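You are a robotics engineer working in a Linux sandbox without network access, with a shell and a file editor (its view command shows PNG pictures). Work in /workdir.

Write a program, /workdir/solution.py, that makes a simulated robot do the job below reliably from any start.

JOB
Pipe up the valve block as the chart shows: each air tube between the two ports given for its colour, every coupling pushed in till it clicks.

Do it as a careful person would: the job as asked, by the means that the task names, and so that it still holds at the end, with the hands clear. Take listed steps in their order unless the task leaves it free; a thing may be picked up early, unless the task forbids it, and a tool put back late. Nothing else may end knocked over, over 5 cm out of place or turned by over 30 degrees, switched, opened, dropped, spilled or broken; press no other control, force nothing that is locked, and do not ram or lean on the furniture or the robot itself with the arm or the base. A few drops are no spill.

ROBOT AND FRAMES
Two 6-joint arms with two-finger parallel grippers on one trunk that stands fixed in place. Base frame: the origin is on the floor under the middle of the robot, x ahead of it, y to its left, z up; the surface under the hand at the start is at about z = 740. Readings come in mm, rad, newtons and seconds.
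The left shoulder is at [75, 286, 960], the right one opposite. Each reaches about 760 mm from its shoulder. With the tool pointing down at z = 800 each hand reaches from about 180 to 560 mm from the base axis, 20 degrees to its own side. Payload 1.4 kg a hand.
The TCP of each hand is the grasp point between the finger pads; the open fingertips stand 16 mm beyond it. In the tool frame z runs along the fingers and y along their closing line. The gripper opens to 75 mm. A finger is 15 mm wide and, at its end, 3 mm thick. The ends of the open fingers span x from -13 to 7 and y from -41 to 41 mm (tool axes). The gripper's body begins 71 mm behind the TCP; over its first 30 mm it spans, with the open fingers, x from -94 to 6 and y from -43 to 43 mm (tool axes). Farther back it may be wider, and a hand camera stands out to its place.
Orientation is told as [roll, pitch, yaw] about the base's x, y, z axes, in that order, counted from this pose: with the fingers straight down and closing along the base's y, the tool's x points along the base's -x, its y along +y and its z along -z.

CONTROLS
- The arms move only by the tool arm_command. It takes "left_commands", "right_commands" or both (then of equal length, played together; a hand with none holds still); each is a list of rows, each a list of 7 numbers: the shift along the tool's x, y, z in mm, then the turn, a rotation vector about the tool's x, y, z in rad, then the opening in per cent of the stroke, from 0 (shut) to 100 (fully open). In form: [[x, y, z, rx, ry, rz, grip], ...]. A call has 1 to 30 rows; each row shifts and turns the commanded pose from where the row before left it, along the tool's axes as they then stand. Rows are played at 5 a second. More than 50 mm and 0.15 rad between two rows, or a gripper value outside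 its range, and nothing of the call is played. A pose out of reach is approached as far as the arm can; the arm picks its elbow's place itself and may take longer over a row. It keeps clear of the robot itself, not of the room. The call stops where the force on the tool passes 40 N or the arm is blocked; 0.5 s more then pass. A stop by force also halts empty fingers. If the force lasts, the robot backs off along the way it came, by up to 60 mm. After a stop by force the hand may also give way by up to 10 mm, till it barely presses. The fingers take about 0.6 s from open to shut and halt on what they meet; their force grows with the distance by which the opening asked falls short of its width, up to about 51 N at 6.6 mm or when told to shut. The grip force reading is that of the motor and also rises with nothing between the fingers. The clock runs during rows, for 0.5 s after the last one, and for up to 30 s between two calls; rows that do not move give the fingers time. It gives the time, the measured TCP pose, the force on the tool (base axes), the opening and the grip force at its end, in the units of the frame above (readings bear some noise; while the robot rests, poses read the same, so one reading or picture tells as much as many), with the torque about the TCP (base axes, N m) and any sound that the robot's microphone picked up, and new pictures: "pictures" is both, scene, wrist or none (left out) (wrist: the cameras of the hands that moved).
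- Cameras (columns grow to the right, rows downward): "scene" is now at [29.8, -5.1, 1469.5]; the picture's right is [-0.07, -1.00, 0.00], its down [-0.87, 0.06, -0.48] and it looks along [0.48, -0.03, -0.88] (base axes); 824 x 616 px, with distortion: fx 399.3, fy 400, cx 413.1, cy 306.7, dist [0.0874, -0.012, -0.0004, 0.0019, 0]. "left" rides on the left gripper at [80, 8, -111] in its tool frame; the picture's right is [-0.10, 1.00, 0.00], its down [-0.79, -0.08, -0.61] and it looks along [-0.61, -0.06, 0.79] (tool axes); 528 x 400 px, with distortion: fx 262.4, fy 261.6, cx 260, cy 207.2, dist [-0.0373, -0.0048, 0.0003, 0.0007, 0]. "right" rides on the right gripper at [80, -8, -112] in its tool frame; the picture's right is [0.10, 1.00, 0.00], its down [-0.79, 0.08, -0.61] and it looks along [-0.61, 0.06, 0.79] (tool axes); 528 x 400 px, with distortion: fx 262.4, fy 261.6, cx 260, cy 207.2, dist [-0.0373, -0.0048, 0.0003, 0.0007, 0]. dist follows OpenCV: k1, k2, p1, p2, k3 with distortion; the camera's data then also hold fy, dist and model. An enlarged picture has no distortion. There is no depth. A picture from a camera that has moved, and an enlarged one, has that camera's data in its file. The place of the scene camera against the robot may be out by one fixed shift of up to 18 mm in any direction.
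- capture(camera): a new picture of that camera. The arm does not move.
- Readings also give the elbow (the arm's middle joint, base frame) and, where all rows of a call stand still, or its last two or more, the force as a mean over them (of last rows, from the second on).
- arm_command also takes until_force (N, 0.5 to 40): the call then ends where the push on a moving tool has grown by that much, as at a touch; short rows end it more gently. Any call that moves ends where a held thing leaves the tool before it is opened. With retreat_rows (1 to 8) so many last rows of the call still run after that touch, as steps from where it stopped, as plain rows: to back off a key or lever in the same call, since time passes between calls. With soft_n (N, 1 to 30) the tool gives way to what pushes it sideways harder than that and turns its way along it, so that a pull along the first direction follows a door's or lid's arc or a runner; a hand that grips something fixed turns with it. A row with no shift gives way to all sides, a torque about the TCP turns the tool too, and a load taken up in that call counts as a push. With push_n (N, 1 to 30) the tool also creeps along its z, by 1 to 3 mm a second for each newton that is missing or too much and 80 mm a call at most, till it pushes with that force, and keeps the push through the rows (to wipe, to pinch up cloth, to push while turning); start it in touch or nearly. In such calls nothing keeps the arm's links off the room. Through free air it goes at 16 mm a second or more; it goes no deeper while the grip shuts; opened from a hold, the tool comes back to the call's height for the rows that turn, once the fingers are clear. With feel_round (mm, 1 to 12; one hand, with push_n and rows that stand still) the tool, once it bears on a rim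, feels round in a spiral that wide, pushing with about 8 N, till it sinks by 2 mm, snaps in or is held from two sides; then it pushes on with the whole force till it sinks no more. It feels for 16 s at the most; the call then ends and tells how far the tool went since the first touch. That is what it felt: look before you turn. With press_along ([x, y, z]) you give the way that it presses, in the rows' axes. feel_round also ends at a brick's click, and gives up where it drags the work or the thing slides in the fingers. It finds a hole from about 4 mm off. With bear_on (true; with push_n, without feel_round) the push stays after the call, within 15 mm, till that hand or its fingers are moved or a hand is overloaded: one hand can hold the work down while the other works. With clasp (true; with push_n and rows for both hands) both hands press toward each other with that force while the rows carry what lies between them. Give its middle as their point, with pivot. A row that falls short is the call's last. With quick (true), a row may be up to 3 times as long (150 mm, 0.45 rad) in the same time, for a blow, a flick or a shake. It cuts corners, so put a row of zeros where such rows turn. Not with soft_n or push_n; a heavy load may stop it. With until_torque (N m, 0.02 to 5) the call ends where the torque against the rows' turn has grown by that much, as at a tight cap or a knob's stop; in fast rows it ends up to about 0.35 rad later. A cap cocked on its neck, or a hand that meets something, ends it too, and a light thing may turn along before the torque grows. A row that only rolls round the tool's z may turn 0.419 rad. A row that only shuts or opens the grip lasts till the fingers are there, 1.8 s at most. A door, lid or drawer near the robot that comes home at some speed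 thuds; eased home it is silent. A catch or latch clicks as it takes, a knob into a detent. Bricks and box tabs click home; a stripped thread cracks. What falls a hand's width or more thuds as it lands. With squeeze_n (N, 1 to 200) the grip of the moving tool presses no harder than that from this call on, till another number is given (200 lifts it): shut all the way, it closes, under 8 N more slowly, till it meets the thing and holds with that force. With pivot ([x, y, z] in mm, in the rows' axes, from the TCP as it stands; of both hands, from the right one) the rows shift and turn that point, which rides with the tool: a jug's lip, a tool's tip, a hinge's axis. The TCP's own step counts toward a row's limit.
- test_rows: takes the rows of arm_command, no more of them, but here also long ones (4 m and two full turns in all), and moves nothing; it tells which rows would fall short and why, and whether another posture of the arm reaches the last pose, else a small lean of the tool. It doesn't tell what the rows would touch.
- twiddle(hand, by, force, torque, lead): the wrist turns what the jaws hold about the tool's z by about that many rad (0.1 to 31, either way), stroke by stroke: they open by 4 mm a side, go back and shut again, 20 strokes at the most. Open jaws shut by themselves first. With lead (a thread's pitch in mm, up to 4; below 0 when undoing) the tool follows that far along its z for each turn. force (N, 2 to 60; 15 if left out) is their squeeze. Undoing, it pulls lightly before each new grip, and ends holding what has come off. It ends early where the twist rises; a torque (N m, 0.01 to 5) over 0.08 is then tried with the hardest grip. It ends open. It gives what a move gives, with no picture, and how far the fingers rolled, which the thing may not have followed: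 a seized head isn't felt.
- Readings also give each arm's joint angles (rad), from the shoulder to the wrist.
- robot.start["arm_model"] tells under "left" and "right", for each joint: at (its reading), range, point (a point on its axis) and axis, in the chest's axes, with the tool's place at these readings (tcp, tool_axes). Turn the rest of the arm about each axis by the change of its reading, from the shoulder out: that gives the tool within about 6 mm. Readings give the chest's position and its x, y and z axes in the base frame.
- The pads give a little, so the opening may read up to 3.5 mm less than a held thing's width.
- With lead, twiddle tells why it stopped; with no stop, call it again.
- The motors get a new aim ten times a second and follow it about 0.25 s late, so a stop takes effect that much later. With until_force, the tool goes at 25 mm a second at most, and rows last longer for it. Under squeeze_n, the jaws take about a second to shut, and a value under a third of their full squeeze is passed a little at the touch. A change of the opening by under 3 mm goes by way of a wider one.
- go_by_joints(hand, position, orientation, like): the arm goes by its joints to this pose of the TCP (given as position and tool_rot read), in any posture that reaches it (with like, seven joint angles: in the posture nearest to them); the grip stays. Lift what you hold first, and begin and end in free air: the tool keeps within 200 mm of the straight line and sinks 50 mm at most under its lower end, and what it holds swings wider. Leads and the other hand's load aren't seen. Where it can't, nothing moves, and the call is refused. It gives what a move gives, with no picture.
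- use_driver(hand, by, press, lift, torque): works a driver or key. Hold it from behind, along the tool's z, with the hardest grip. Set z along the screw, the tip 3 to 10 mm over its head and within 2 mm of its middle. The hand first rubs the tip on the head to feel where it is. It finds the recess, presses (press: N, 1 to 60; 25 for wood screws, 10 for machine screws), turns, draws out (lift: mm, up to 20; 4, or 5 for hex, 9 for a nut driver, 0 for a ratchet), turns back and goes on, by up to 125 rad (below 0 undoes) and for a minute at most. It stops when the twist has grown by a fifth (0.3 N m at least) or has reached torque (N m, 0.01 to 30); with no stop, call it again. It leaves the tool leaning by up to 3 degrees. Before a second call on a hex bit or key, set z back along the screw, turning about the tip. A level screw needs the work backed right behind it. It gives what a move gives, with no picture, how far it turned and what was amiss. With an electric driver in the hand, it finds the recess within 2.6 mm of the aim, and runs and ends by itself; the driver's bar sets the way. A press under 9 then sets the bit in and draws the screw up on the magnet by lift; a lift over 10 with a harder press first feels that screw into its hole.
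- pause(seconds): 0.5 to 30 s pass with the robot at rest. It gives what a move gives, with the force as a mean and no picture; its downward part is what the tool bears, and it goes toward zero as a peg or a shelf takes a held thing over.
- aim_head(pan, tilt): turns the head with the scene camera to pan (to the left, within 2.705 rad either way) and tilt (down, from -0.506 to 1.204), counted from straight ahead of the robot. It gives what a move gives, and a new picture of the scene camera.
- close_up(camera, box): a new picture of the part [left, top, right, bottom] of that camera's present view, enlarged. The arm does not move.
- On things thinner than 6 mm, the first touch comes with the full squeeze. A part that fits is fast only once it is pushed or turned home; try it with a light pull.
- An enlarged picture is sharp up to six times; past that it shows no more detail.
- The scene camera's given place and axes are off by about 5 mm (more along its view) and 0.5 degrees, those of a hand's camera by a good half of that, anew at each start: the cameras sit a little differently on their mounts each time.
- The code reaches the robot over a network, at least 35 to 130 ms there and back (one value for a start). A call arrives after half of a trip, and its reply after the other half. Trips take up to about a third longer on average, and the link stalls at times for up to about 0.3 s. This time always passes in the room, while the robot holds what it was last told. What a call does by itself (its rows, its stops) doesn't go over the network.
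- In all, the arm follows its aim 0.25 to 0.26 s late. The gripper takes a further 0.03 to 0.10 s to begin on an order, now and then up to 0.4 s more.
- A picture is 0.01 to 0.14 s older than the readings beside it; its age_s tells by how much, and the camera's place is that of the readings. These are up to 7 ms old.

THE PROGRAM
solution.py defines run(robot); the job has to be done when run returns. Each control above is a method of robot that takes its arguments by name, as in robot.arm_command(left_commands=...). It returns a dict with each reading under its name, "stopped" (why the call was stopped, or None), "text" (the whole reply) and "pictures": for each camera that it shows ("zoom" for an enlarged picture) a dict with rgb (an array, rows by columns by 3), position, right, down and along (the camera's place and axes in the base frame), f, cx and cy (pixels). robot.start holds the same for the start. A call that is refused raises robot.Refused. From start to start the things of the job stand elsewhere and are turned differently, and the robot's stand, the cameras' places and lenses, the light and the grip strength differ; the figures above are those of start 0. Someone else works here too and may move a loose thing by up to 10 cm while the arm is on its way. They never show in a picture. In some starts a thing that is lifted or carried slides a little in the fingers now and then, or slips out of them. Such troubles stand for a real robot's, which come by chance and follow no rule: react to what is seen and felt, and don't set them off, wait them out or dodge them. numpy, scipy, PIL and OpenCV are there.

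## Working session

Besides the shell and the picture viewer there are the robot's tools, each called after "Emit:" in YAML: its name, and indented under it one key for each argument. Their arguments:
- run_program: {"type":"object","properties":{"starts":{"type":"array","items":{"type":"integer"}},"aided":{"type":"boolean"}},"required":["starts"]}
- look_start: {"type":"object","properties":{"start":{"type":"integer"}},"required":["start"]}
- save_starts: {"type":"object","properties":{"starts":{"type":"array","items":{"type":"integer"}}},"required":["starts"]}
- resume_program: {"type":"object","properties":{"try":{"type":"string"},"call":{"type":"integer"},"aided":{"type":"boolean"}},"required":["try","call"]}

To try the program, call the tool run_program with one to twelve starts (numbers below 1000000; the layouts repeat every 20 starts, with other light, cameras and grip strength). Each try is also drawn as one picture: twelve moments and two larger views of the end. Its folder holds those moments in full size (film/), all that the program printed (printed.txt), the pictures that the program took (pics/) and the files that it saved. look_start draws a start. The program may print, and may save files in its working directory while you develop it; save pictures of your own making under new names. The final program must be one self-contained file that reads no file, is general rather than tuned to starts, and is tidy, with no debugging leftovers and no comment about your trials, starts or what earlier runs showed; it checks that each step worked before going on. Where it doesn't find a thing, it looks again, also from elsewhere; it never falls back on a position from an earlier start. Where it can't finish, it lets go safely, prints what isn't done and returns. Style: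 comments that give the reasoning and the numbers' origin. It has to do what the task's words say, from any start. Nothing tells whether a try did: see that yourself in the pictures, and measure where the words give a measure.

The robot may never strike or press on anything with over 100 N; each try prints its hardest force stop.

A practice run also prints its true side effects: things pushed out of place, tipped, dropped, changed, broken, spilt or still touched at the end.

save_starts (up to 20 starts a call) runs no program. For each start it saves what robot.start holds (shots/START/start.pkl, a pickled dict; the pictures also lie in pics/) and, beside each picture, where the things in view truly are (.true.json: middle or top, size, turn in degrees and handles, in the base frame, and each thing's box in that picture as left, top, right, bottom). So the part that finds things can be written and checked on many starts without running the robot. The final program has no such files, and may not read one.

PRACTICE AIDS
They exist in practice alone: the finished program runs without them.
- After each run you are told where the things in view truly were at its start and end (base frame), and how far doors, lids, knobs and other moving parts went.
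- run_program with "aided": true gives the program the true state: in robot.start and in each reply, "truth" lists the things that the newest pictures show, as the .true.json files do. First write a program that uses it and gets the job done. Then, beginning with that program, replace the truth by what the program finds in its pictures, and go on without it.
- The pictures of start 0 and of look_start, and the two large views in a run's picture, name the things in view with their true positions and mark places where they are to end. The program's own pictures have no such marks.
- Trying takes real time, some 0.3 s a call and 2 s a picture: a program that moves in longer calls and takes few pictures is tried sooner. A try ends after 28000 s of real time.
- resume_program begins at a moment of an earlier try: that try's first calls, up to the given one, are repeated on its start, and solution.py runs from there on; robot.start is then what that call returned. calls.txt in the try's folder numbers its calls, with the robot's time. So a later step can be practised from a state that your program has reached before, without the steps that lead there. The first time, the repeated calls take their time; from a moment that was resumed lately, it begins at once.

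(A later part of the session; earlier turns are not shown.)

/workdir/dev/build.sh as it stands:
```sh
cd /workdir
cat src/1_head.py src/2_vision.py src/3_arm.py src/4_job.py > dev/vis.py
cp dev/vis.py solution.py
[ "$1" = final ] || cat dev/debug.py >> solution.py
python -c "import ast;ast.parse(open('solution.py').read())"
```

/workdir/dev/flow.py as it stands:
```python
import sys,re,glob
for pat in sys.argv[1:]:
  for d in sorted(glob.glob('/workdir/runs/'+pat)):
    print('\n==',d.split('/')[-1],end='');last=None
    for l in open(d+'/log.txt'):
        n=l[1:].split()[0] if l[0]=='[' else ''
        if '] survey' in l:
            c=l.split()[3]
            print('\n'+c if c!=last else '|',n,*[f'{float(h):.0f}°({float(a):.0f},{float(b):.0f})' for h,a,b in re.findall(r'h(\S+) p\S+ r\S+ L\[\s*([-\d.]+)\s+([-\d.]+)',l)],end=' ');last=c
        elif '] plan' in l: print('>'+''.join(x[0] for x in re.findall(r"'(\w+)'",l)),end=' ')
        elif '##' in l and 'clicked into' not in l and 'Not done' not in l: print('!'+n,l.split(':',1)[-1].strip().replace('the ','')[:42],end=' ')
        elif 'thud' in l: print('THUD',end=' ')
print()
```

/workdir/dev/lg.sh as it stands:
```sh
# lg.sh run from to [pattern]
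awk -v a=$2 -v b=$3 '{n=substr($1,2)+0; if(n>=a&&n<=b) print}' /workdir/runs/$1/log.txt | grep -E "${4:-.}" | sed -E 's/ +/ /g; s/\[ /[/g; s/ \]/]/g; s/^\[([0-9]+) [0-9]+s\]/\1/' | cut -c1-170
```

Emit:
resume_program:
  try: "043_start7519"
  call: 672

```text
start 7519: the program ran to its end; ended at 934 s after 56 calls; force stops 0; side effects: none; picture: runs/045_start7519/film.png
truly, at the start (base frame, mm): blue air tube middle [437.0, 277.0, 743.0]; blue coupling middle [421.0, 180.0, 747.0], turned -160.0 degrees; blue coupling middle [467.0, 197.0, 747.0], turned -160.0 degrees; black air tube middle [546.0, 379.0, 743.0]; black coupling middle [515.0, 291.0, 747.0], turned 176.0 degrees; black coupling middle [564.0, 287.0, 747.0], turned 176.0 degrees; yellow air tube middle [456.0, -406.0, 743.0]; yellow coupling middle [419.0, -320.0, 747.0], turned 8.0 degrees; yellow coupling middle [468.0, -313.0, 747.0], turned 8.0 degrees; green air tube middle [392.0, 422.0, 743.0]; green coupling middle [364.0, 333.0, 747.0], turned 179.0 degrees; green coupling middle [414.0, 331.0, 747.0], turned 179.0 degrees; red air tube middle [276.0, -359.0, 743.0]; red coupling middle [310.0, -271.0, 747.0], turned -36.0 degrees; red coupling middle [350.0, -301.0, 747.0], turned -36.0 degrees; orange air tube middle [727.0, -333.0, 743.0]
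truly, at the end (base frame, mm): blue air tube middle [388.0, 159.0, 768.0]; blue coupling middle [473.0, 99.0, 782.0], turned -90.0 degrees; blue coupling middle [473.0, 186.0, 782.0], turned -90.0 degrees; black air tube middle [394.0, 142.0, 765.0]; black coupling middle [473.0, 61.0, 782.0], turned -90.0 degrees; black coupling middle [473.0, 224.0, 782.0], turned -90.0 degrees; yellow air tube middle [392.0, -53.0, 765.0]; yellow coupling middle [473.0, 23.0, 782.0], turned -89.0 degrees; yellow coupling middle [473.0, -132.0, 782.0], turned -90.0 degrees; green air tube middle [392.0, 62.0, 764.0]; green coupling middle [473.0, -15.0, 782.0], turned -90.0 degrees; green coupling middle [473.0, 140.0, 782.0], turned -90.0 degrees; red air tube middle [396.0, -132.0, 764.0]; red coupling middle [473.0, -53.0, 782.0], turned -96.0 degrees; red coupling middle [472.0, -216.0, 783.0], turned -91.0 degrees; orange air tube middle [397.0, -131.0, 772.0]
plugged 12 cpu 9
```

Emit:
resume_program:
  try: "043_start7519"
  call: 1061

```text
start 7519: the program ran to its end; ended at 1395 s after 43 calls; force stops 0; side effects: none; picture: runs/046_start7519/film.png
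truly, at the start (base frame, mm): blue air tube middle [437.0, 277.0, 743.0]; blue coupling middle [421.0, 180.0, 747.0], turned -160.0 degrees; blue coupling middle [467.0, 197.0, 747.0], turned -160.0 degrees; black air tube middle [546.0, 379.0, 743.0]; black coupling middle [515.0, 291.0, 747.0], turned 176.0 degrees; black coupling middle [564.0, 287.0, 747.0], turned 176.0 degrees; yellow air tube middle [456.0, -406.0, 743.0]; yellow coupling middle [419.0, -320.0, 747.0], turned 8.0 degrees; yellow coupling middle [468.0, -313.0, 747.0], turned 8.0 degrees; green air tube middle [392.0, 422.0, 743.0]; green coupling middle [364.0, 333.0, 747.0], turned 179.0 degrees; green coupling middle [414.0, 331.0, 747.0], turned 179.0 degrees; red air tube middle [276.0, -359.0, 743.0]; red coupling middle [310.0, -271.0, 747.0], turned -36.0 degrees; red coupling middle [350.0, -301.0, 747.0], turned -36.0 degrees; orange air tube middle [727.0, -333.0, 743.0]
truly, at the end (base frame, mm): blue air tube middle [388.0, 159.0, 768.0]; blue coupling middle [473.0, 99.0, 782.0], turned -90.0 degrees; blue coupling middle [473.0, 186.0, 782.0], turned -90.0 degrees; black air tube middle [394.0, 141.0, 765.0]; black coupling middle [473.0, 61.0, 782.0], turned -90.0 degrees; black coupling middle [473.0, 224.0, 782.0], turned -90.0 degrees; yellow air tube middle [392.0, -53.0, 765.0]; yellow coupling middle [473.0, 23.0, 782.0], turned -89.0 degrees; yellow coupling middle [473.0, -132.0, 782.0], turned -90.0 degrees; green air tube middle [392.0, 62.0, 765.0]; green coupling middle [473.0, -15.0, 782.0], turned -90.0 degrees; green coupling middle [473.0, 140.0, 782.0], turned -90.0 degrees; red air tube middle [396.0, -140.0, 766.0]; red coupling middle [473.0, -53.0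, 782.0], turned -93.0 degrees; red coupling middle [473.0, -216.0, 782.0], turned -91.0 degrees; orange air tube middle [396.0, -134.0, 787.0]
plugged 12 cpu 7
```

```bash
cd /workdir; for r in 045 046; do sh dev/lg.sh ${r}_start7519 0 60 'plan|sight|poor|held|##|check' | cut -c1-120; done
```

```text
6 plan ('Plugging', 'right', '[337.2 -193.1 747.] h-37.2 p-0.1 r0 t40', 'F') 0.1s
9 poor 0.3 [338.2 -192.4 749.4] h-60.3 p1.2 r0
11 sight [334.2 -194.9 755.8] h-35.7 p-31.2 r0 d [-1.2 -3.3 8.8] [0.17, 0.88]
13 sight [333.8 -195. 754.9] h-35.4 p-31.0 r0 d [0.1 -0.3 -0.9] [0.78, 0.77]
20 held [0.7 0. -0.8] yaw,pitch [-0.5 0.7] tip [0.7 -0.3 -0.5] 0.74
25 held [2.1 0. -1.2] yaw,pitch [-0.5 0.7] tip [2.1 -0.3 -0.8] 0.77
28 held [2.1 -0. -1.2] yaw,pitch [-0.5 0.7] tip [2.1 -0.3 -0.8] 0.78
39 ## red: clicked into port F
43 check_plugs lost set() [0.3 0. 0. -0.1 0. 0. 0. 0. -0.1 1.6 0.4 -0.3]
50 held [3.2 -0. -0.3] yaw,pitch [0.5 3.4] tip [3.1 0.3 1.5] 0.76
56 check_plugs lost set() [0.3 0. 0. -0.1 0. 0. 0. 0. -0.1 0. 0.4 -0.3]
6 plan ('Plugging', 'right', '[405.3 -202. 747.] h-22.9 p0.0 r0 t40', 'F') 0.1s
9 poor 0.3 [398.6 -200.4 749.3] h-25.5 p1.4 r0
11 sight [397.2 -201.8 755.3] h-22.6 p-30.8 r0 d [-7.6 -2.9 8.3] [0.17, 0.93]
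14 sight [396. -201.2 755.5] h-22.5 p-31.3 r0 d [-1.3 0. -0.5] [0.76, 0.79]
20 held [1.8 -0. -1.5] yaw,pitch [0.5 1.7] tip [1.8 0.3 -0.6] 0.76
25 held [1.8 -0. -1.5] yaw,pitch [0. 1.7] tip [1.8 -0. -0.6] 0.8
28 held [1.8 -0. -1.5] yaw,pitch [0.5 1.7] tip [1.8 0.3 -0.6] 0.72
39 ## red: clicked into port F
43 check_plugs lost set() [0.3 0. 0. -0.1 0. 0. 0. 0. 0.1 0.1 0.3 0.]
```

```bash
cd /workdir; sh dev/build.sh; grep -nE '^.{101,}$' src/*.py
```

```text
(no output)
```

Emit:
run_program:
  starts: [119,239,142,168,175,193,203,259,276,298,309,325]

```text
start 119: the program ran to its end; ended at 957 s after 757 calls; force stops 0; side effects: none; picture: runs/047_start119/film.png
truly, at the start (base frame, mm): blue air tube middle [437.0, 277.0, 743.0]; blue coupling middle [421.0, 180.0, 747.0], turned -160.0 degrees; blue coupling middle [467.0, 197.0, 747.0], turned -160.0 degrees; black air tube middle [546.0, 379.0, 743.0]; yellow air tube middle [456.0, -406.0, 743.0]; yellow coupling middle [419.0, -320.0, 747.0], turned 8.0 degrees; yellow coupling middle [468.0, -313.0, 747.0], turned 8.0 degrees; green air tube middle [392.0, 422.0, 743.0]; green coupling middle [364.0, 333.0, 747.0], turned 179.0 degrees; green coupling middle [414.0, 331.0, 747.0], turned 179.0 degrees; red air tube middle [276.0, -359.0, 743.0]; red coupling middle [310.0, -271.0, 747.0], turned -36.0 degrees; red coupling middle [350.0, -301.0, 747.0], turned -36.0 degrees; orange air tube middle [727.0, -333.0, 743.0]; orange coupling middle [652.0, -275.0, 747.0], turned 36.0 degrees; orange coupling middle [693.0, -245.0, 747.0], turned 36.0 degrees
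truly, at the end (base frame, mm): blue air tube middle [388.0, 159.0, 766.0]; blue coupling middle [473.0, 99.0, 782.0], turned -91.0 degrees; blue coupling middle [473.0, 186.0, 782.0], turned -90.0 degrees; black air tube middle [394.0, 141.0, 764.0]; black coupling middle [473.0, 61.0, 782.0], turned -90.0 degrees; black coupling middle [473.0, 224.0, 782.0], turned -90.0 degrees; yellow air tube middle [391.0, -53.0, 767.0]; yellow coupling middle [473.0, 23.0, 782.0], turned -90.0 degrees; yellow coupling middle [472.0, -132.0, 782.0], turned -91.0 degrees; green air tube middle [393.0, 62.0, 764.0]; green coupling middle [473.0, -15.0, 782.0], turned -90.0 degrees; green coupling middle [473.0, 140.0, 782.0], turned -90.0 degrees; red air tube middle [395.0, -141.0, 787.0]; red coupling middle [473.0, -216.0, 782.0], turned 90.0 degrees; red coupling middle [473.0, -54.0, 782.0], turned -89.0 degrees; orange air tube middle [387.0, -146.0, 789.0]
plugged 12 cpu 92

start 239: the program ran to its end; ended at 771 s after 644 calls; force stops 0; side effects: none; picture: runs/047_start239/film.png
truly, at the start (base frame, mm): blue air tube middle [437.0, 277.0, 743.0]; blue coupling middle [420.0, 180.0, 747.0], turned -160.0 degrees; blue coupling middle [467.0, 197.0, 747.0], turned -160.0 degrees; black air tube middle [546.0, 379.0, 743.0]; black coupling middle [515.0, 291.0, 747.0], turned 176.0 degrees; black coupling middle [564.0, 287.0, 747.0], turned 176.0 degrees; yellow air tube middle [457.0, -406.0, 743.0]; yellow coupling middle [419.0, -319.0, 747.0], turned 8.0 degrees; yellow coupling middle [468.0, -312.0, 747.0], turned 8.0 degrees; green air tube middle [392.0, 422.0, 743.0]; green coupling middle [364.0, 333.0, 747.0], turned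 179.0 degrees; green coupling middle [414.0, 331.0, 747.0], turned 179.0 degrees; red air tube middle [276.0, -359.0, 743.0]; red coupling middle [310.0, -271.0, 747.0], turned -36.0 degrees; red coupling middle [350.0, -300.0, 747.0], turned -36.0 degrees; orange air tube middle [727.0, -333.0, 743.0]
truly, at the end (base frame, mm): blue air tube middle [388.0, 160.0, 768.0]; blue coupling middle [473.0, 99.0, 782.0], turned -90.0 degrees; blue coupling middle [473.0, 186.0, 782.0], turned -90.0 degrees; black air tube middle [394.0, 141.0, 765.0]; black coupling middle [473.0, 61.0, 782.0], turned -90.0 degrees; black coupling middle [473.0, 224.0, 782.0], turned -90.0 degrees; yellow air tube middle [391.0, -53.0, 766.0]; yellow coupling middle [473.0, 23.0, 782.0], turned -90.0 degrees; yellow coupling middle [473.0, -132.0, 782.0], turned -90.0 degrees; green air tube middle [393.0, 62.0, 764.0]; green coupling middle [473.0, -15.0, 782.0], turned -90.0 degrees; green coupling middle [473.0, 140.0, 782.0], turned -90.0 degrees; red air tube middle [392.0, -134.0, 768.0]; red coupling middle [473.0, -53.0, 782.0], turned -90.0 degrees; red coupling middle [473.0, -216.0, 782.0], turned -89.0 degrees; orange air tube middle [386.0, -132.0, 764.0]
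plugged 12 cpu 82

start 142: the program ran to its end; ended at 892 s after 703 calls; force stops 0; side effects: none; picture: runs/047_start142/film.png
truly, at the start (base frame, mm): blue air tube middle [510.0, 413.0, 743.0]; blue coupling middle [490.0, 321.0, 747.0], turned -177.0 degrees; blue coupling middle [540.0, 323.0, 747.0], turned -177.0 degrees; black air tube middle [682.0, 340.0, 743.0]; black coupling middle [610.0, 279.0, 747.0], turned 146.0 degrees; black coupling middle [652.0, 252.0, 747.0], turned 146.0 degrees; yellow air tube middle [518.0, -313.0, 743.0]; yellow coupling middle [467.0, -233.0, 747.0], turned 17.0 degrees; yellow coupling middle [515.0, -219.0, 747.0], turned 17.0 degrees; green air tube middle [447.0, 311.0, 743.0]; green coupling middle [404.0, 227.0, 747.0], turned 168.0 degrees; green coupling middle [453.0, 217.0, 747.0], turned 168.0 degrees; red air tube middle [364.0, -332.0, 743.0]; red coupling middle [345.0, -241.0, 747.0], turned -3.0 degrees; red coupling middle [395.0, -243.0, 747.0], turned -3.0 degrees; orange air tube middle [600.0, -405.0, 743.0]
truly, at the end (base frame, mm): blue air tube middle [434.0, 142.0, 769.0]; blue coupling middle [523.0, 99.0, 782.0], turned -90.0 degrees; blue coupling middle [523.0, 186.0, 782.0], turned -90.0 degrees; black air tube middle [443.0, 142.0, 769.0]; black coupling middle [523.0, 61.0, 782.0], turned -90.0 degrees; black coupling middle [523.0, 224.0, 782.0], turned -90.0 degrees; yellow air tube middle [441.0, -54.0, 766.0]; yellow coupling middle [523.0, 23.0, 782.0], turned -90.0 degrees; yellow coupling middle [523.0, -132.0, 782.0], turned -90.0 degrees; green air tube middle [443.0, 61.0, 770.0]; green coupling middle [523.0, -15.0, 782.0], turned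 -91.0 degrees; green coupling middle [523.0, 140.0, 782.0], turned -90.0 degrees; red air tube middle [443.0, -134.0, 766.0]; red coupling middle [523.0, -53.0, 782.0], turned -90.0 degrees; red coupling middle [523.0, -216.0, 782.0], turned -89.0 degrees; orange air tube middle [435.0, -135.0, 766.0]
yellow: the coupling sits badly in the fingers
plugged 12 cpu 89

start 168: the program ran to its end; ended at 811 s after 657 calls; force stops 0; side effects: none; picture: runs/047_start168/film.png
truly, at the start (base frame, mm): blue air tube middle [334.0, 233.0, 743.0]; blue coupling middle [311.0, 141.0, 747.0], turned -179.0 degrees; blue coupling middle [361.0, 143.0, 747.0], turned -179.0 degrees; black air tube middle [430.0, 218.0, 743.0]; black coupling middle [415.0, 125.0, 747.0], turned -174.0 degrees; black coupling middle [464.0, 131.0, 747.0], turned -174.0 degrees; yellow air tube middle [421.0, -326.0, 743.0]; yellow coupling middle [381.0, -241.0, 747.0], turned 9.0 degrees; yellow coupling middle [431.0, -233.0, 747.0], turned 9.0 degrees; green air tube middle [331.0, 309.0, 744.0]; green coupling middle [297.0, 221.0, 747.0], turned 175.0 degrees; green coupling middle [347.0, 217.0, 747.0], turned 175.0 degrees; red air tube middle [278.0, -447.0, 743.0]; red coupling middle [282.0, -353.0, 747.0], turned -17.0 degrees; red coupling middle [330.0, -368.0, 747.0], turned -17.0 degrees; orange air tube middle [637.0, -375.0, 743.0]
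truly, at the end (base frame, mm): blue air tube middle [385.0, 91.0, 768.0]; blue coupling middle [473.0, 49.0, 782.0], turned -90.0 degrees; blue coupling middle [473.0, 136.0, 782.0], turned -89.0 degrees; black air tube middle [393.0, 92.0, 766.0]; black coupling middle [473.0, 11.0, 782.0], turned -90.0 degrees; black coupling middle [473.0, 174.0, 782.0], turned -90.0 degrees; yellow air tube middle [391.0, -103.0, 767.0]; yellow coupling middle [473.0, -27.0, 782.0], turned -90.0 degrees; yellow coupling middle [473.0, -182.0, 782.0], turned -90.0 degrees; green air tube middle [392.0, 11.0, 765.0]; green coupling middle [473.0, -65.0, 782.0], turned -90.0 degrees; green coupling middle [473.0, 90.0, 782.0], turned -90.0 degrees; red air tube middle [392.0, -184.0, 768.0]; red coupling middle [473.0, -103.0, 782.0], turned -90.0 degrees; red coupling middle [473.0, -266.0, 782.0], turned -90.0 degrees; orange air tube middle [384.0, -185.0, 768.0]
plugged 12 cpu 81

start 175: the program ran to its end; ended at 804 s after 667 calls; force stops 0; side effects: none; picture: runs/047_start175/film.png
truly, at the start (base frame, mm): blue air tube middle [409.0, 404.0, 744.0]; blue coupling middle [439.0, 314.0, 747.0], turned -146.0 degrees; blue coupling middle [480.0, 342.0, 747.0], turned -148.0 degrees; black air tube middle [551.0, 441.0, 743.0]; black coupling middle [525.0, 351.0, 747.0], turned 180.0 degrees; black coupling middle [575.0, 351.0, 747.0], turned 180.0 degrees; yellow air tube middle [367.0, -221.0, 745.0]; yellow coupling middle [403.0, -133.0, 747.0], turned -38.0 degrees; yellow coupling middle [443.0, -164.0, 747.0], turned -40.0 degrees; green air tube middle [371.0, 424.0, 744.0]; green coupling middle [324.0, 342.0, 747.0],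 turned 167.0 degrees; green coupling middle [373.0, 330.0, 747.0], turned 167.0 degrees; red air tube middle [348.0, -259.0, 743.0]; red coupling middle [293.0, -183.0, 747.0], turned 20.0 degrees; red coupling middle [339.0, -166.0, 747.0], turned 19.0 degrees; orange air tube middle [522.0, -364.0, 743.0]
truly, at the end (base frame, mm): blue air tube middle [385.0, 192.0, 766.0]; blue coupling middle [473.0, 149.0, 782.0], turned -91.0 degrees; blue coupling middle [473.0, 236.0, 782.0], turned -91.0 degrees; black air tube middle [394.0, 192.0, 766.0]; black coupling middle [473.0, 111.0, 782.0], turned -90.0 degrees; black coupling middle [473.0, 274.0, 782.0], turned -90.0 degrees; yellow air tube middle [393.0, -6.0, 763.0]; yellow coupling middle [473.0, 73.0, 782.0], turned -90.0 degrees; yellow coupling middle [473.0, -82.0, 782.0], turned -90.0 degrees; green air tube middle [393.0, 113.0, 762.0]; green coupling middle [473.0, 35.0, 782.0], turned -90.0 degrees; green coupling middle [473.0, 190.0, 782.0], turned -90.0 degrees; red air tube middle [446.0, -81.0, 762.0]; red coupling middle [473.0, -166.0, 782.0], turned -91.0 degrees; red coupling middle [473.0, -3.0, 782.0], turned -90.0 degrees; orange air tube middle [385.0, -84.0, 765.0]
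green: the coupling sits badly in the fingers
plugged 12 cpu 85

start 193: the program ran to its end; ended at 879 s after 697 calls; force stops 0; side effects: none; picture: runs/047_start193/film.png
truly, at the start (base frame, mm): blue air tube middle [481.0, 314.0, 743.0]; blue coupling middle [427.0, 237.0, 747.0], turned 160.0 degrees; blue coupling middle [474.0, 220.0, 747.0], turned 160.0 degrees; black air tube middle [623.0, 342.0, 743.0]; black coupling middle [601.0, 251.0, 747.0], turned -178.0 degrees; black coupling middle [651.0, 253.0, 747.0], turned -178.0 degrees; yellow air tube middle [439.0, -478.0, 743.0]; yellow coupling middle [439.0, -383.0, 747.0], turned -15.0 degrees; yellow coupling middle [487.0, -397.0, 747.0], turned -15.0 degrees; green air tube middle [365.0, 374.0, 743.0]; green coupling middle [312.0, 296.0, 747.0], turned 161.0 degrees; green coupling middle [359.0, 280.0, 747.0], turned 161.0 degrees; red air tube middle [329.0, -354.0, 743.0]; red coupling middle [356.0, -264.0, 747.0], turned -32.0 degrees; red coupling middle [398.0, -290.0, 747.0], turned -32.0 degrees; orange air tube middle [459.0, -304.0, 743.0]
truly, at the end (base frame, mm): blue air tube middle [385.0, 92.0, 766.0]; blue coupling middle [473.0, 49.0, 782.0], turned -90.0 degrees; blue coupling middle [473.0, 136.0, 782.0], turned -91.0 degrees; black air tube middle [393.0, 91.0, 766.0]; black coupling middle [473.0, 11.0, 782.0], turned -90.0 degrees; black coupling middle [473.0, 174.0, 782.0], turned -91.0 degrees; yellow air tube middle [391.0, -103.0, 768.0]; yellow coupling middle [473.0, -27.0, 782.0], turned -90.0 degrees; yellow coupling middle [473.0, -182.0, 782.0], turned -91.0 degrees; green air tube middle [392.0, 11.0, 765.0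]; green coupling middle [473.0, -65.0, 782.0], turned -90.0 degrees; green coupling middle [473.0, 90.0, 782.0], turned -90.0 degrees; red air tube middle [392.0, -184.0, 767.0]; red coupling middle [473.0, -103.0, 782.0], turned -90.0 degrees; red coupling middle [473.0, -266.0, 782.0], turned -90.0 degrees; orange air tube middle [384.0, -185.0, 768.0]
plugged 12 cpu 85

start 203: the program ran to its end; ended at 833 s after 694 calls; force stops 0; side effects: none; picture: runs/047_start203/film.png
truly, at the start (base frame, mm): blue air tube middle [402.0, 244.0, 743.0]; blue coupling middle [328.0, 186.0, 747.0], turned 143.0 degrees; blue coupling middle [368.0, 156.0, 747.0], turned 143.0 degrees; black air tube middle [569.0, 298.0, 743.0]; yellow air tube middle [404.0, -338.0, 743.0]; yellow coupling middle [375.0, -247.0, 747.0], turned -32.0 degrees; yellow coupling middle [418.0, -273.0, 747.0], turned -32.0 degrees; green air tube middle [370.0, 339.0, 743.0]; green coupling middle [295.0, 283.0, 747.0], turned 142.0 degrees; green coupling middle [335.0, 253.0, 747.0], turned 142.0 degrees; red air tube middle [379.0, -463.0, 743.0]; red coupling middle [345.0, -375.0, 747.0], turned 6.0 degrees; red coupling middle [394.0, -370.0, 747.0], turned 7.0 degrees; orange air tube middle [653.0, -343.0, 743.0]; orange coupling middle [635.0, -250.0, 747.0], turned -5.0 degrees; orange coupling middle [685.0, -254.0, 747.0], turned -5.0 degrees
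truly, at the end (base frame, mm): blue air tube middle [384.0, 92.0, 770.0]; blue coupling middle [473.0, 49.0, 782.0], turned -90.0 degrees; blue coupling middle [473.0, 136.0, 783.0], turned -89.0 degrees; black air tube middle [393.0, 91.0, 768.0]; black coupling middle [473.0, 11.0, 782.0], turned -90.0 degrees; black coupling middle [473.0, 174.0, 782.0], turned -90.0 degrees; yellow air tube middle [396.0, -119.0, 768.0]; yellow coupling middle [473.0, -27.0, 782.0], turned -90.0 degrees; yellow coupling middle [473.0, -182.0, 782.0], turned -91.0 degrees; green air tube middle [392.0, 13.0, 768.0]; green coupling middle [473.0, -65.0, 782.0], turned -91.0 degrees; green coupling middle [473.0, 90.0, 782.0], turned -89.0 degrees; red air tube middle [393.0, -184.0, 766.0]; red coupling middle [473.0, -103.0, 782.0], turned -89.0 degrees; red coupling middle [473.0, -266.0, 782.0], turned -90.0 degrees; orange air tube middle [385.0, -184.0, 767.0]
yellow: the coupling is not where it was seen
yellow: the coupling is not where it was seen
plugged 12 cpu 81

start 259: the program ran to its end; ended at 893 s after 734 calls; force stops 0; side effects: none; picture: runs/047_start259/film.png
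truly, at the start (base frame, mm): blue air tube middle [437.0, 277.0, 743.0]; blue coupling middle [420.0, 180.0, 747.0], turned -160.0 degrees; blue coupling middle [467.0, 197.0, 747.0], turned -160.0 degrees; black air tube middle [546.0, 379.0, 743.0]; black coupling middle [515.0, 291.0, 747.0], turned 176.0 degrees; yellow air tube middle [457.0, -406.0, 743.0]; yellow coupling middle [419.0, -319.0, 747.0], turned 8.0 degrees; yellow coupling middle [468.0, -312.0, 747.0], turned 8.0 degrees; green air tube middle [392.0, 422.0, 743.0]; green coupling middle [364.0, 333.0, 747.0], turned 179.0 degrees; green coupling middle [414.0, 331.0, 747.0], turned 179.0 degrees; red air tube middle [276.0, -359.0, 743.0]; red coupling middle [310.0, -271.0, 747.0], turned -36.0 degrees; red coupling middle [350.0, -300.0, 747.0], turned -36.0 degrees; orange air tube middle [727.0, -333.0, 743.0]; orange coupling middle [653.0, -275.0, 747.0], turned 36.0 degrees
truly, at the end (base frame, mm): blue air tube middle [388.0, 158.0, 766.0]; blue coupling middle [473.0, 99.0, 782.0], turned -90.0 degrees; blue coupling middle [473.0, 186.0, 782.0], turned -90.0 degrees; black air tube middle [393.0, 142.0, 772.0]; black coupling middle [473.0, 61.0, 782.0], turned -90.0 degrees; black coupling middle [473.0, 224.0, 782.0], turned -90.0 degrees; yellow air tube middle [390.0, -56.0, 770.0]; yellow coupling middle [473.0, 23.0, 782.0], turned -90.0 degrees; yellow coupling middle [473.0, -132.0, 782.0], turned -90.0 degrees; green air tube middle [392.0, 62.0, 766.0]; green coupling middle [473.0, -15.0, 782.0], turned -90.0 degrees; green coupling middle [472.0, 140.0, 783.0], turned -89.0 degrees; red air tube middle [392.0, -134.0, 770.0]; red coupling middle [473.0, -53.0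, 782.0], turned -90.0 degrees; red coupling middle [473.0, -216.0, 782.0], turned -89.0 degrees; orange air tube middle [402.0, -137.0, 792.0]
orange: the right arm stopped: stopped in row 1 (right hand): the held thing left the tool; the commanded pose is now the measured one
plugged 12 cpu 84

start 276: the program ran to its end; ended at 804 s after 678 calls; force stops 0; side effects: none; picture: runs/047_start276/film.png
truly, at the start (base frame, mm): blue air tube middle [382.0, 248.0, 743.0]; blue coupling middle [351.0, 159.0, 747.0], turned 176.0 degrees; blue coupling middle [400.0, 156.0, 747.0], turned 176.0 degrees; black air tube middle [472.0, 315.0, 743.0]; black coupling middle [494.0, 224.0, 747.0], turned -151.0 degrees; black coupling middle [537.0, 248.0, 747.0], turned -151.0 degrees; yellow air tube middle [422.0, -291.0, 746.0]; yellow coupling middle [368.0, -218.0, 747.0], turned 27.0 degrees; yellow coupling middle [412.0, -195.0, 747.0], turned 27.0 degrees; green air tube middle [305.0, 366.0, 743.0]; green coupling middle [288.0, 274.0, 747.0], turned -175.0 degrees; green coupling middle [338.0, 278.0, 747.0], turned -175.0 degrees; red air tube middle [395.0, -406.0, 743.0]; red coupling middle [364.0, -317.0, 747.0], turned 4.0 degrees; red coupling middle [414.0, -313.0, 747.0], turned 4.0 degrees; orange air tube middle [679.0, -401.0, 743.0]
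truly, at the end (base frame, mm): blue air tube middle [385.0, 92.0, 766.0]; blue coupling middle [473.0, 49.0, 782.0], turned -90.0 degrees; blue coupling middle [473.0, 136.0, 782.0], turned -90.0 degrees; black air tube middle [393.0, 91.0, 766.0]; black coupling middle [473.0, 11.0, 782.0], turned -90.0 degrees; black coupling middle [473.0, 174.0, 782.0], turned -90.0 degrees; yellow air tube middle [391.0, -102.0, 767.0]; yellow coupling middle [473.0, -27.0, 782.0], turned -90.0 degrees; yellow coupling middle [473.0, -182.0, 782.0], turned -90.0 degrees; green air tube middle [393.0, 13.0, 764.0]; green coupling middle [473.0, -65.0, 782.0], turned -90.0 degrees; green coupling middle [473.0, 90.0, 782.0], turned -90.0 degrees; red air tube middle [394.0, -190.0, 781.0]; red coupling middle [473.0, -266.0, 782.0], turned 91.0 degrees; red coupling middle [473.0, -103.0, 782.0], turned -90.0 degrees; orange air tube middle [384.0, -184.0, 767.0]
plugged 12 cpu 79

start 298: the program ran to its end; ended at 873 s after 731 calls; force stops 0; side effects: none; picture: runs/047_start298/film.png
truly, at the start (base frame, mm): blue air tube middle [500.0, 235.0, 743.0]; blue coupling middle [425.0, 180.0, 747.0], turned 142.0 degrees; blue coupling middle [465.0, 149.0, 747.0], turned 142.0 degrees; black air tube middle [550.0, 365.0, 743.0]; black coupling middle [550.0, 271.0, 747.0], turned -164.0 degrees; black coupling middle [598.0, 285.0, 747.0], turned -164.0 degrees; yellow air tube middle [469.0, -450.0, 744.0]; yellow coupling middle [479.0, -361.0, 748.0], turned -26.0 degrees; yellow coupling middle [523.0, -369.0, 747.0], turned -18.0 degrees; green air tube middle [336.0, 335.0, 743.0]; green coupling middle [352.0, 242.0, 747.0], turned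 -154.0 degrees; green coupling middle [397.0, 264.0, 747.0], turned -154.0 degrees; red air tube middle [409.0, -399.0, 746.0]; red coupling middle [349.0, -325.0, 747.0], turned 26.0 degrees; red coupling middle [395.0, -307.0, 747.0], turned 27.0 degrees; orange air tube middle [592.0, -460.0, 743.0]
truly, at the end (base frame, mm): blue air tube middle [436.0, 93.0, 766.0]; blue coupling middle [523.0, 49.0, 782.0], turned -90.0 degrees; blue coupling middle [523.0, 136.0, 782.0], turned -90.0 degrees; black air tube middle [442.0, 92.0, 772.0]; black coupling middle [523.0, 11.0, 782.0], turned -90.0 degrees; black coupling middle [523.0, 174.0, 782.0], turned -90.0 degrees; yellow air tube middle [443.0, -104.0, 777.0]; yellow coupling middle [523.0, -27.0, 782.0], turned -89.0 degrees; yellow coupling middle [523.0, -182.0, 782.0], turned -90.0 degrees; green air tube middle [442.0, 12.0, 765.0]; green coupling middle [523.0, -65.0, 782.0], turned -90.0 degrees; green coupling middle [523.0, 90.0, 782.0], turned -90.0 degrees; red air tube middle [446.0, -194.0, 795.0]; red coupling middle [522.0, -266.0, 782.0], turned 91.0 degrees; red coupling middle [523.0, -104.0, 782.0], turned -89.0 degrees; orange air tube middle [443.0, -199.0, 786.0]
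plugged 12 cpu 86

start 309: the program ran to its end; ended at 825 s after 679 calls; force stops 0; side effects: none; picture: runs/047_start309/film.png
truly, at the start (base frame, mm): blue air tube middle [289.0, 333.0, 743.0]; blue coupling middle [315.0, 243.0, 747.0], turned -149.0 degrees; blue coupling middle [358.0, 269.0, 747.0], turned -149.0 degrees; black air tube middle [678.0, 392.0, 743.0]; black coupling middle [646.0, 303.0, 747.0], turned 176.0 degrees; black coupling middle [696.0, 300.0, 747.0], turned 176.0 degrees; yellow air tube middle [398.0, -307.0, 743.0]; yellow coupling middle [432.0, -219.0, 747.0], turned -37.0 degrees; yellow coupling middle [472.0, -249.0, 747.0], turned -37.0 degrees; green air tube middle [348.0, 454.0, 743.0]; green coupling middle [348.0, 360.0, 747.0], turned -164.0 degrees; green coupling middle [396.0, 374.0, 747.0], turned -164.0 degrees; red air tube middle [326.0, -210.0, 743.0]; red coupling middle [283.0, -127.0, 747.0], turned 13.0 degrees; red coupling middle [331.0, -116.0, 747.0], turned 13.0 degrees; orange air tube middle [570.0, -334.0, 743.0]
truly, at the end (base frame, mm): blue air tube middle [385.0, 191.0, 766.0]; blue coupling middle [473.0, 149.0, 782.0], turned -90.0 degrees; blue coupling middle [473.0, 236.0, 782.0], turned -90.0 degrees; black air tube middle [394.0, 191.0, 764.0]; black coupling middle [473.0, 111.0, 782.0], turned -90.0 degrees; black coupling middle [473.0, 274.0, 782.0], turned -90.0 degrees; yellow air tube middle [391.0, -4.0, 766.0]; yellow coupling middle [473.0, 73.0, 782.0], turned -90.0 degrees; yellow coupling middle [473.0, -82.0, 782.0], turned -90.0 degrees; green air tube middle [393.0, 112.0, 762.0]; green coupling middle [472.0, 35.0, 781.0],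 turned -91.0 degrees; green coupling middle [473.0, 190.0, 782.0], turned -91.0 degrees; red air tube middle [392.0, -84.0, 767.0]; red coupling middle [473.0, -3.0, 782.0], turned -90.0 degrees; red coupling middle [473.0, -166.0, 782.0], turned -90.0 degrees; orange air tube middle [385.0, -84.0, 768.0]
plugged 12 cpu 80

start 325: the program ran to its end; ended at 853 s after 672 calls; force stops 0; side effects: none; picture: runs/047_start325/film.png
truly, at the start (base frame, mm): blue air tube middle [338.0, 271.0, 745.0]; blue coupling middle [329.0, 175.0, 747.0], turned -172.0 degrees; blue coupling middle [367.0, 187.0, 747.0], turned -175.0 degrees; black air tube middle [583.0, 365.0, 743.0]; black coupling middle [590.0, 271.0, 747.0], turned -160.0 degrees; black coupling middle [637.0, 288.0, 747.0], turned -160.0 degrees; yellow air tube middle [391.0, -306.0, 747.0]; yellow coupling middle [380.0, -212.0, 747.0], turned -9.0 degrees; yellow coupling middle [430.0, -220.0, 747.0], turned -9.0 degrees; green air tube middle [395.0, 282.0, 747.0]; green coupling middle [419.0, 196.0, 747.0], turned -147.0 degrees; green coupling middle [465.0, 215.0, 747.0], turned -148.0 degrees; red air tube middle [333.0, -434.0, 743.0]; red coupling middle [327.0, -340.0, 747.0], turned -11.0 degrees; red coupling middle [377.0, -350.0, 747.0], turned -11.0 degrees; orange air tube middle [490.0, -449.0, 743.0]
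truly, at the end (base frame, mm): blue air tube middle [385.0, 93.0, 767.0]; blue coupling middle [473.0, 49.0, 782.0], turned -90.0 degrees; blue coupling middle [473.0, 136.0, 782.0], turned -90.0 degrees; black air tube middle [393.0, 91.0, 767.0]; black coupling middle [473.0, 11.0, 782.0], turned -90.0 degrees; black coupling middle [473.0, 174.0, 782.0], turned -91.0 degrees; yellow air tube middle [391.0, -102.0, 768.0]; yellow coupling middle [473.0, -27.0, 782.0], turned -90.0 degrees; yellow coupling middle [473.0, -182.0, 782.0], turned -90.0 degrees; green air tube middle [392.0, 12.0, 765.0]; green coupling middle [473.0, -65.0, 782.0], turned -91.0 degrees; green coupling middle [473.0, 90.0, 782.0], turned -90.0 degrees; red air tube middle [392.0, -184.0, 767.0]; red coupling middle [473.0, -103.0, 782.0], turned -89.0 degrees; red coupling middle [473.0, -266.0, 782.0], turned -90.0 degrees; orange air tube middle [384.0, -185.0, 768.0]
plugged 12 cpu 82
```

```bash
cd /workdir; ls; cat dev/build.sh; wc -l src/*.py; python dev/flow.py '047*' | grep -E '!|>T|>C.*>C' | head -50
```

```text
dev
pics
runs
shots
solution.py
src
start0
cd /workdir
cat src/1_head.py src/2_vision.py src/3_arm.py src/4_job.py > dev/vis.py
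cp dev/vis.py solution.py
[ "$1" = final ] || cat dev/debug.py >> solution.py
python -c "import ast;ast.parse(open('solution.py').read())"
  166 src/1_head.py
  516 src/2_vision.py
  382 src/3_arm.py
  790 src/4_job.py
 1854 total
red 556 57°(-181,-283) 55°(-140,-311) >Cr | 588 13°(-42,-259) 15°(-50,-342) >Pr5 | 624 -40°(-33,-214) >Cr | 653 -57°(-66,-279) >PrF 
yellow 147 108°(-18,-230) 108°(-66,-245) >Cr | 183 18°(-93,-54) 25°(-70,-110) >Pr3 !201 coupling sits badly in fingers | 207 13°(-101,-67) 16°(-71,-108) >Pr3 | 244 -32°(-68,-97) >PrD 
green 34 -104°(-109,288) -104°(-157,301) >Cl | 64 -32°(-65,92) -29°(-93,32) >Pl4 !79 coupling sits badly in fingers | 85 -31°(-65,92) -31°(-76,19) >PlC | 125 -34°(-76,19) >Pl4 
red 562 -158°(-196,-221) 170°(-168,-84) >PlF | 607 167°(-165,-85) >Tl | 633 40°(-88,-56) >Pr5 
red 558 60°(-134,-225) 60°(-92,-251) >Cr | 588 51°(-143,-275) 55°(-97,-330) >Cr | 618 22°(-72,-299) 23°(-93,-233) >Pr5 | 653 -61°(-74,-258) >PrF 
yellow 144 59°(-115,-208) 58°(-72,-234) >Cr | 175 5°(-45,-142) 36°(-54,-92) >Pr3 !180 coupling is not where it was seen | 184 6°(-45,-142) 35°(-54,-93) >Pr3 !189 coupling is not where it was seen | 193 5°(-45,-142) 37°(-53,-93) >PrD | 228 -2°(-63,-88) >Pr3 
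orange 351 128°(215,-259) 128°(175,-289) >Cr | 385 -28°(-14,-315) 55°(-120,-153) >Cr !406 right arm stopped: stopped in row 1 (right | 411 -10°(-15,-316) 62°(-118,-155) >Cr | 440 54°(-166,-245) 56°(-118,-300) >Cr | 468 54°(-94,-223) 30°(-113,-210) >Pr6 | 505 -67°(-109,-143) >PrE 
```

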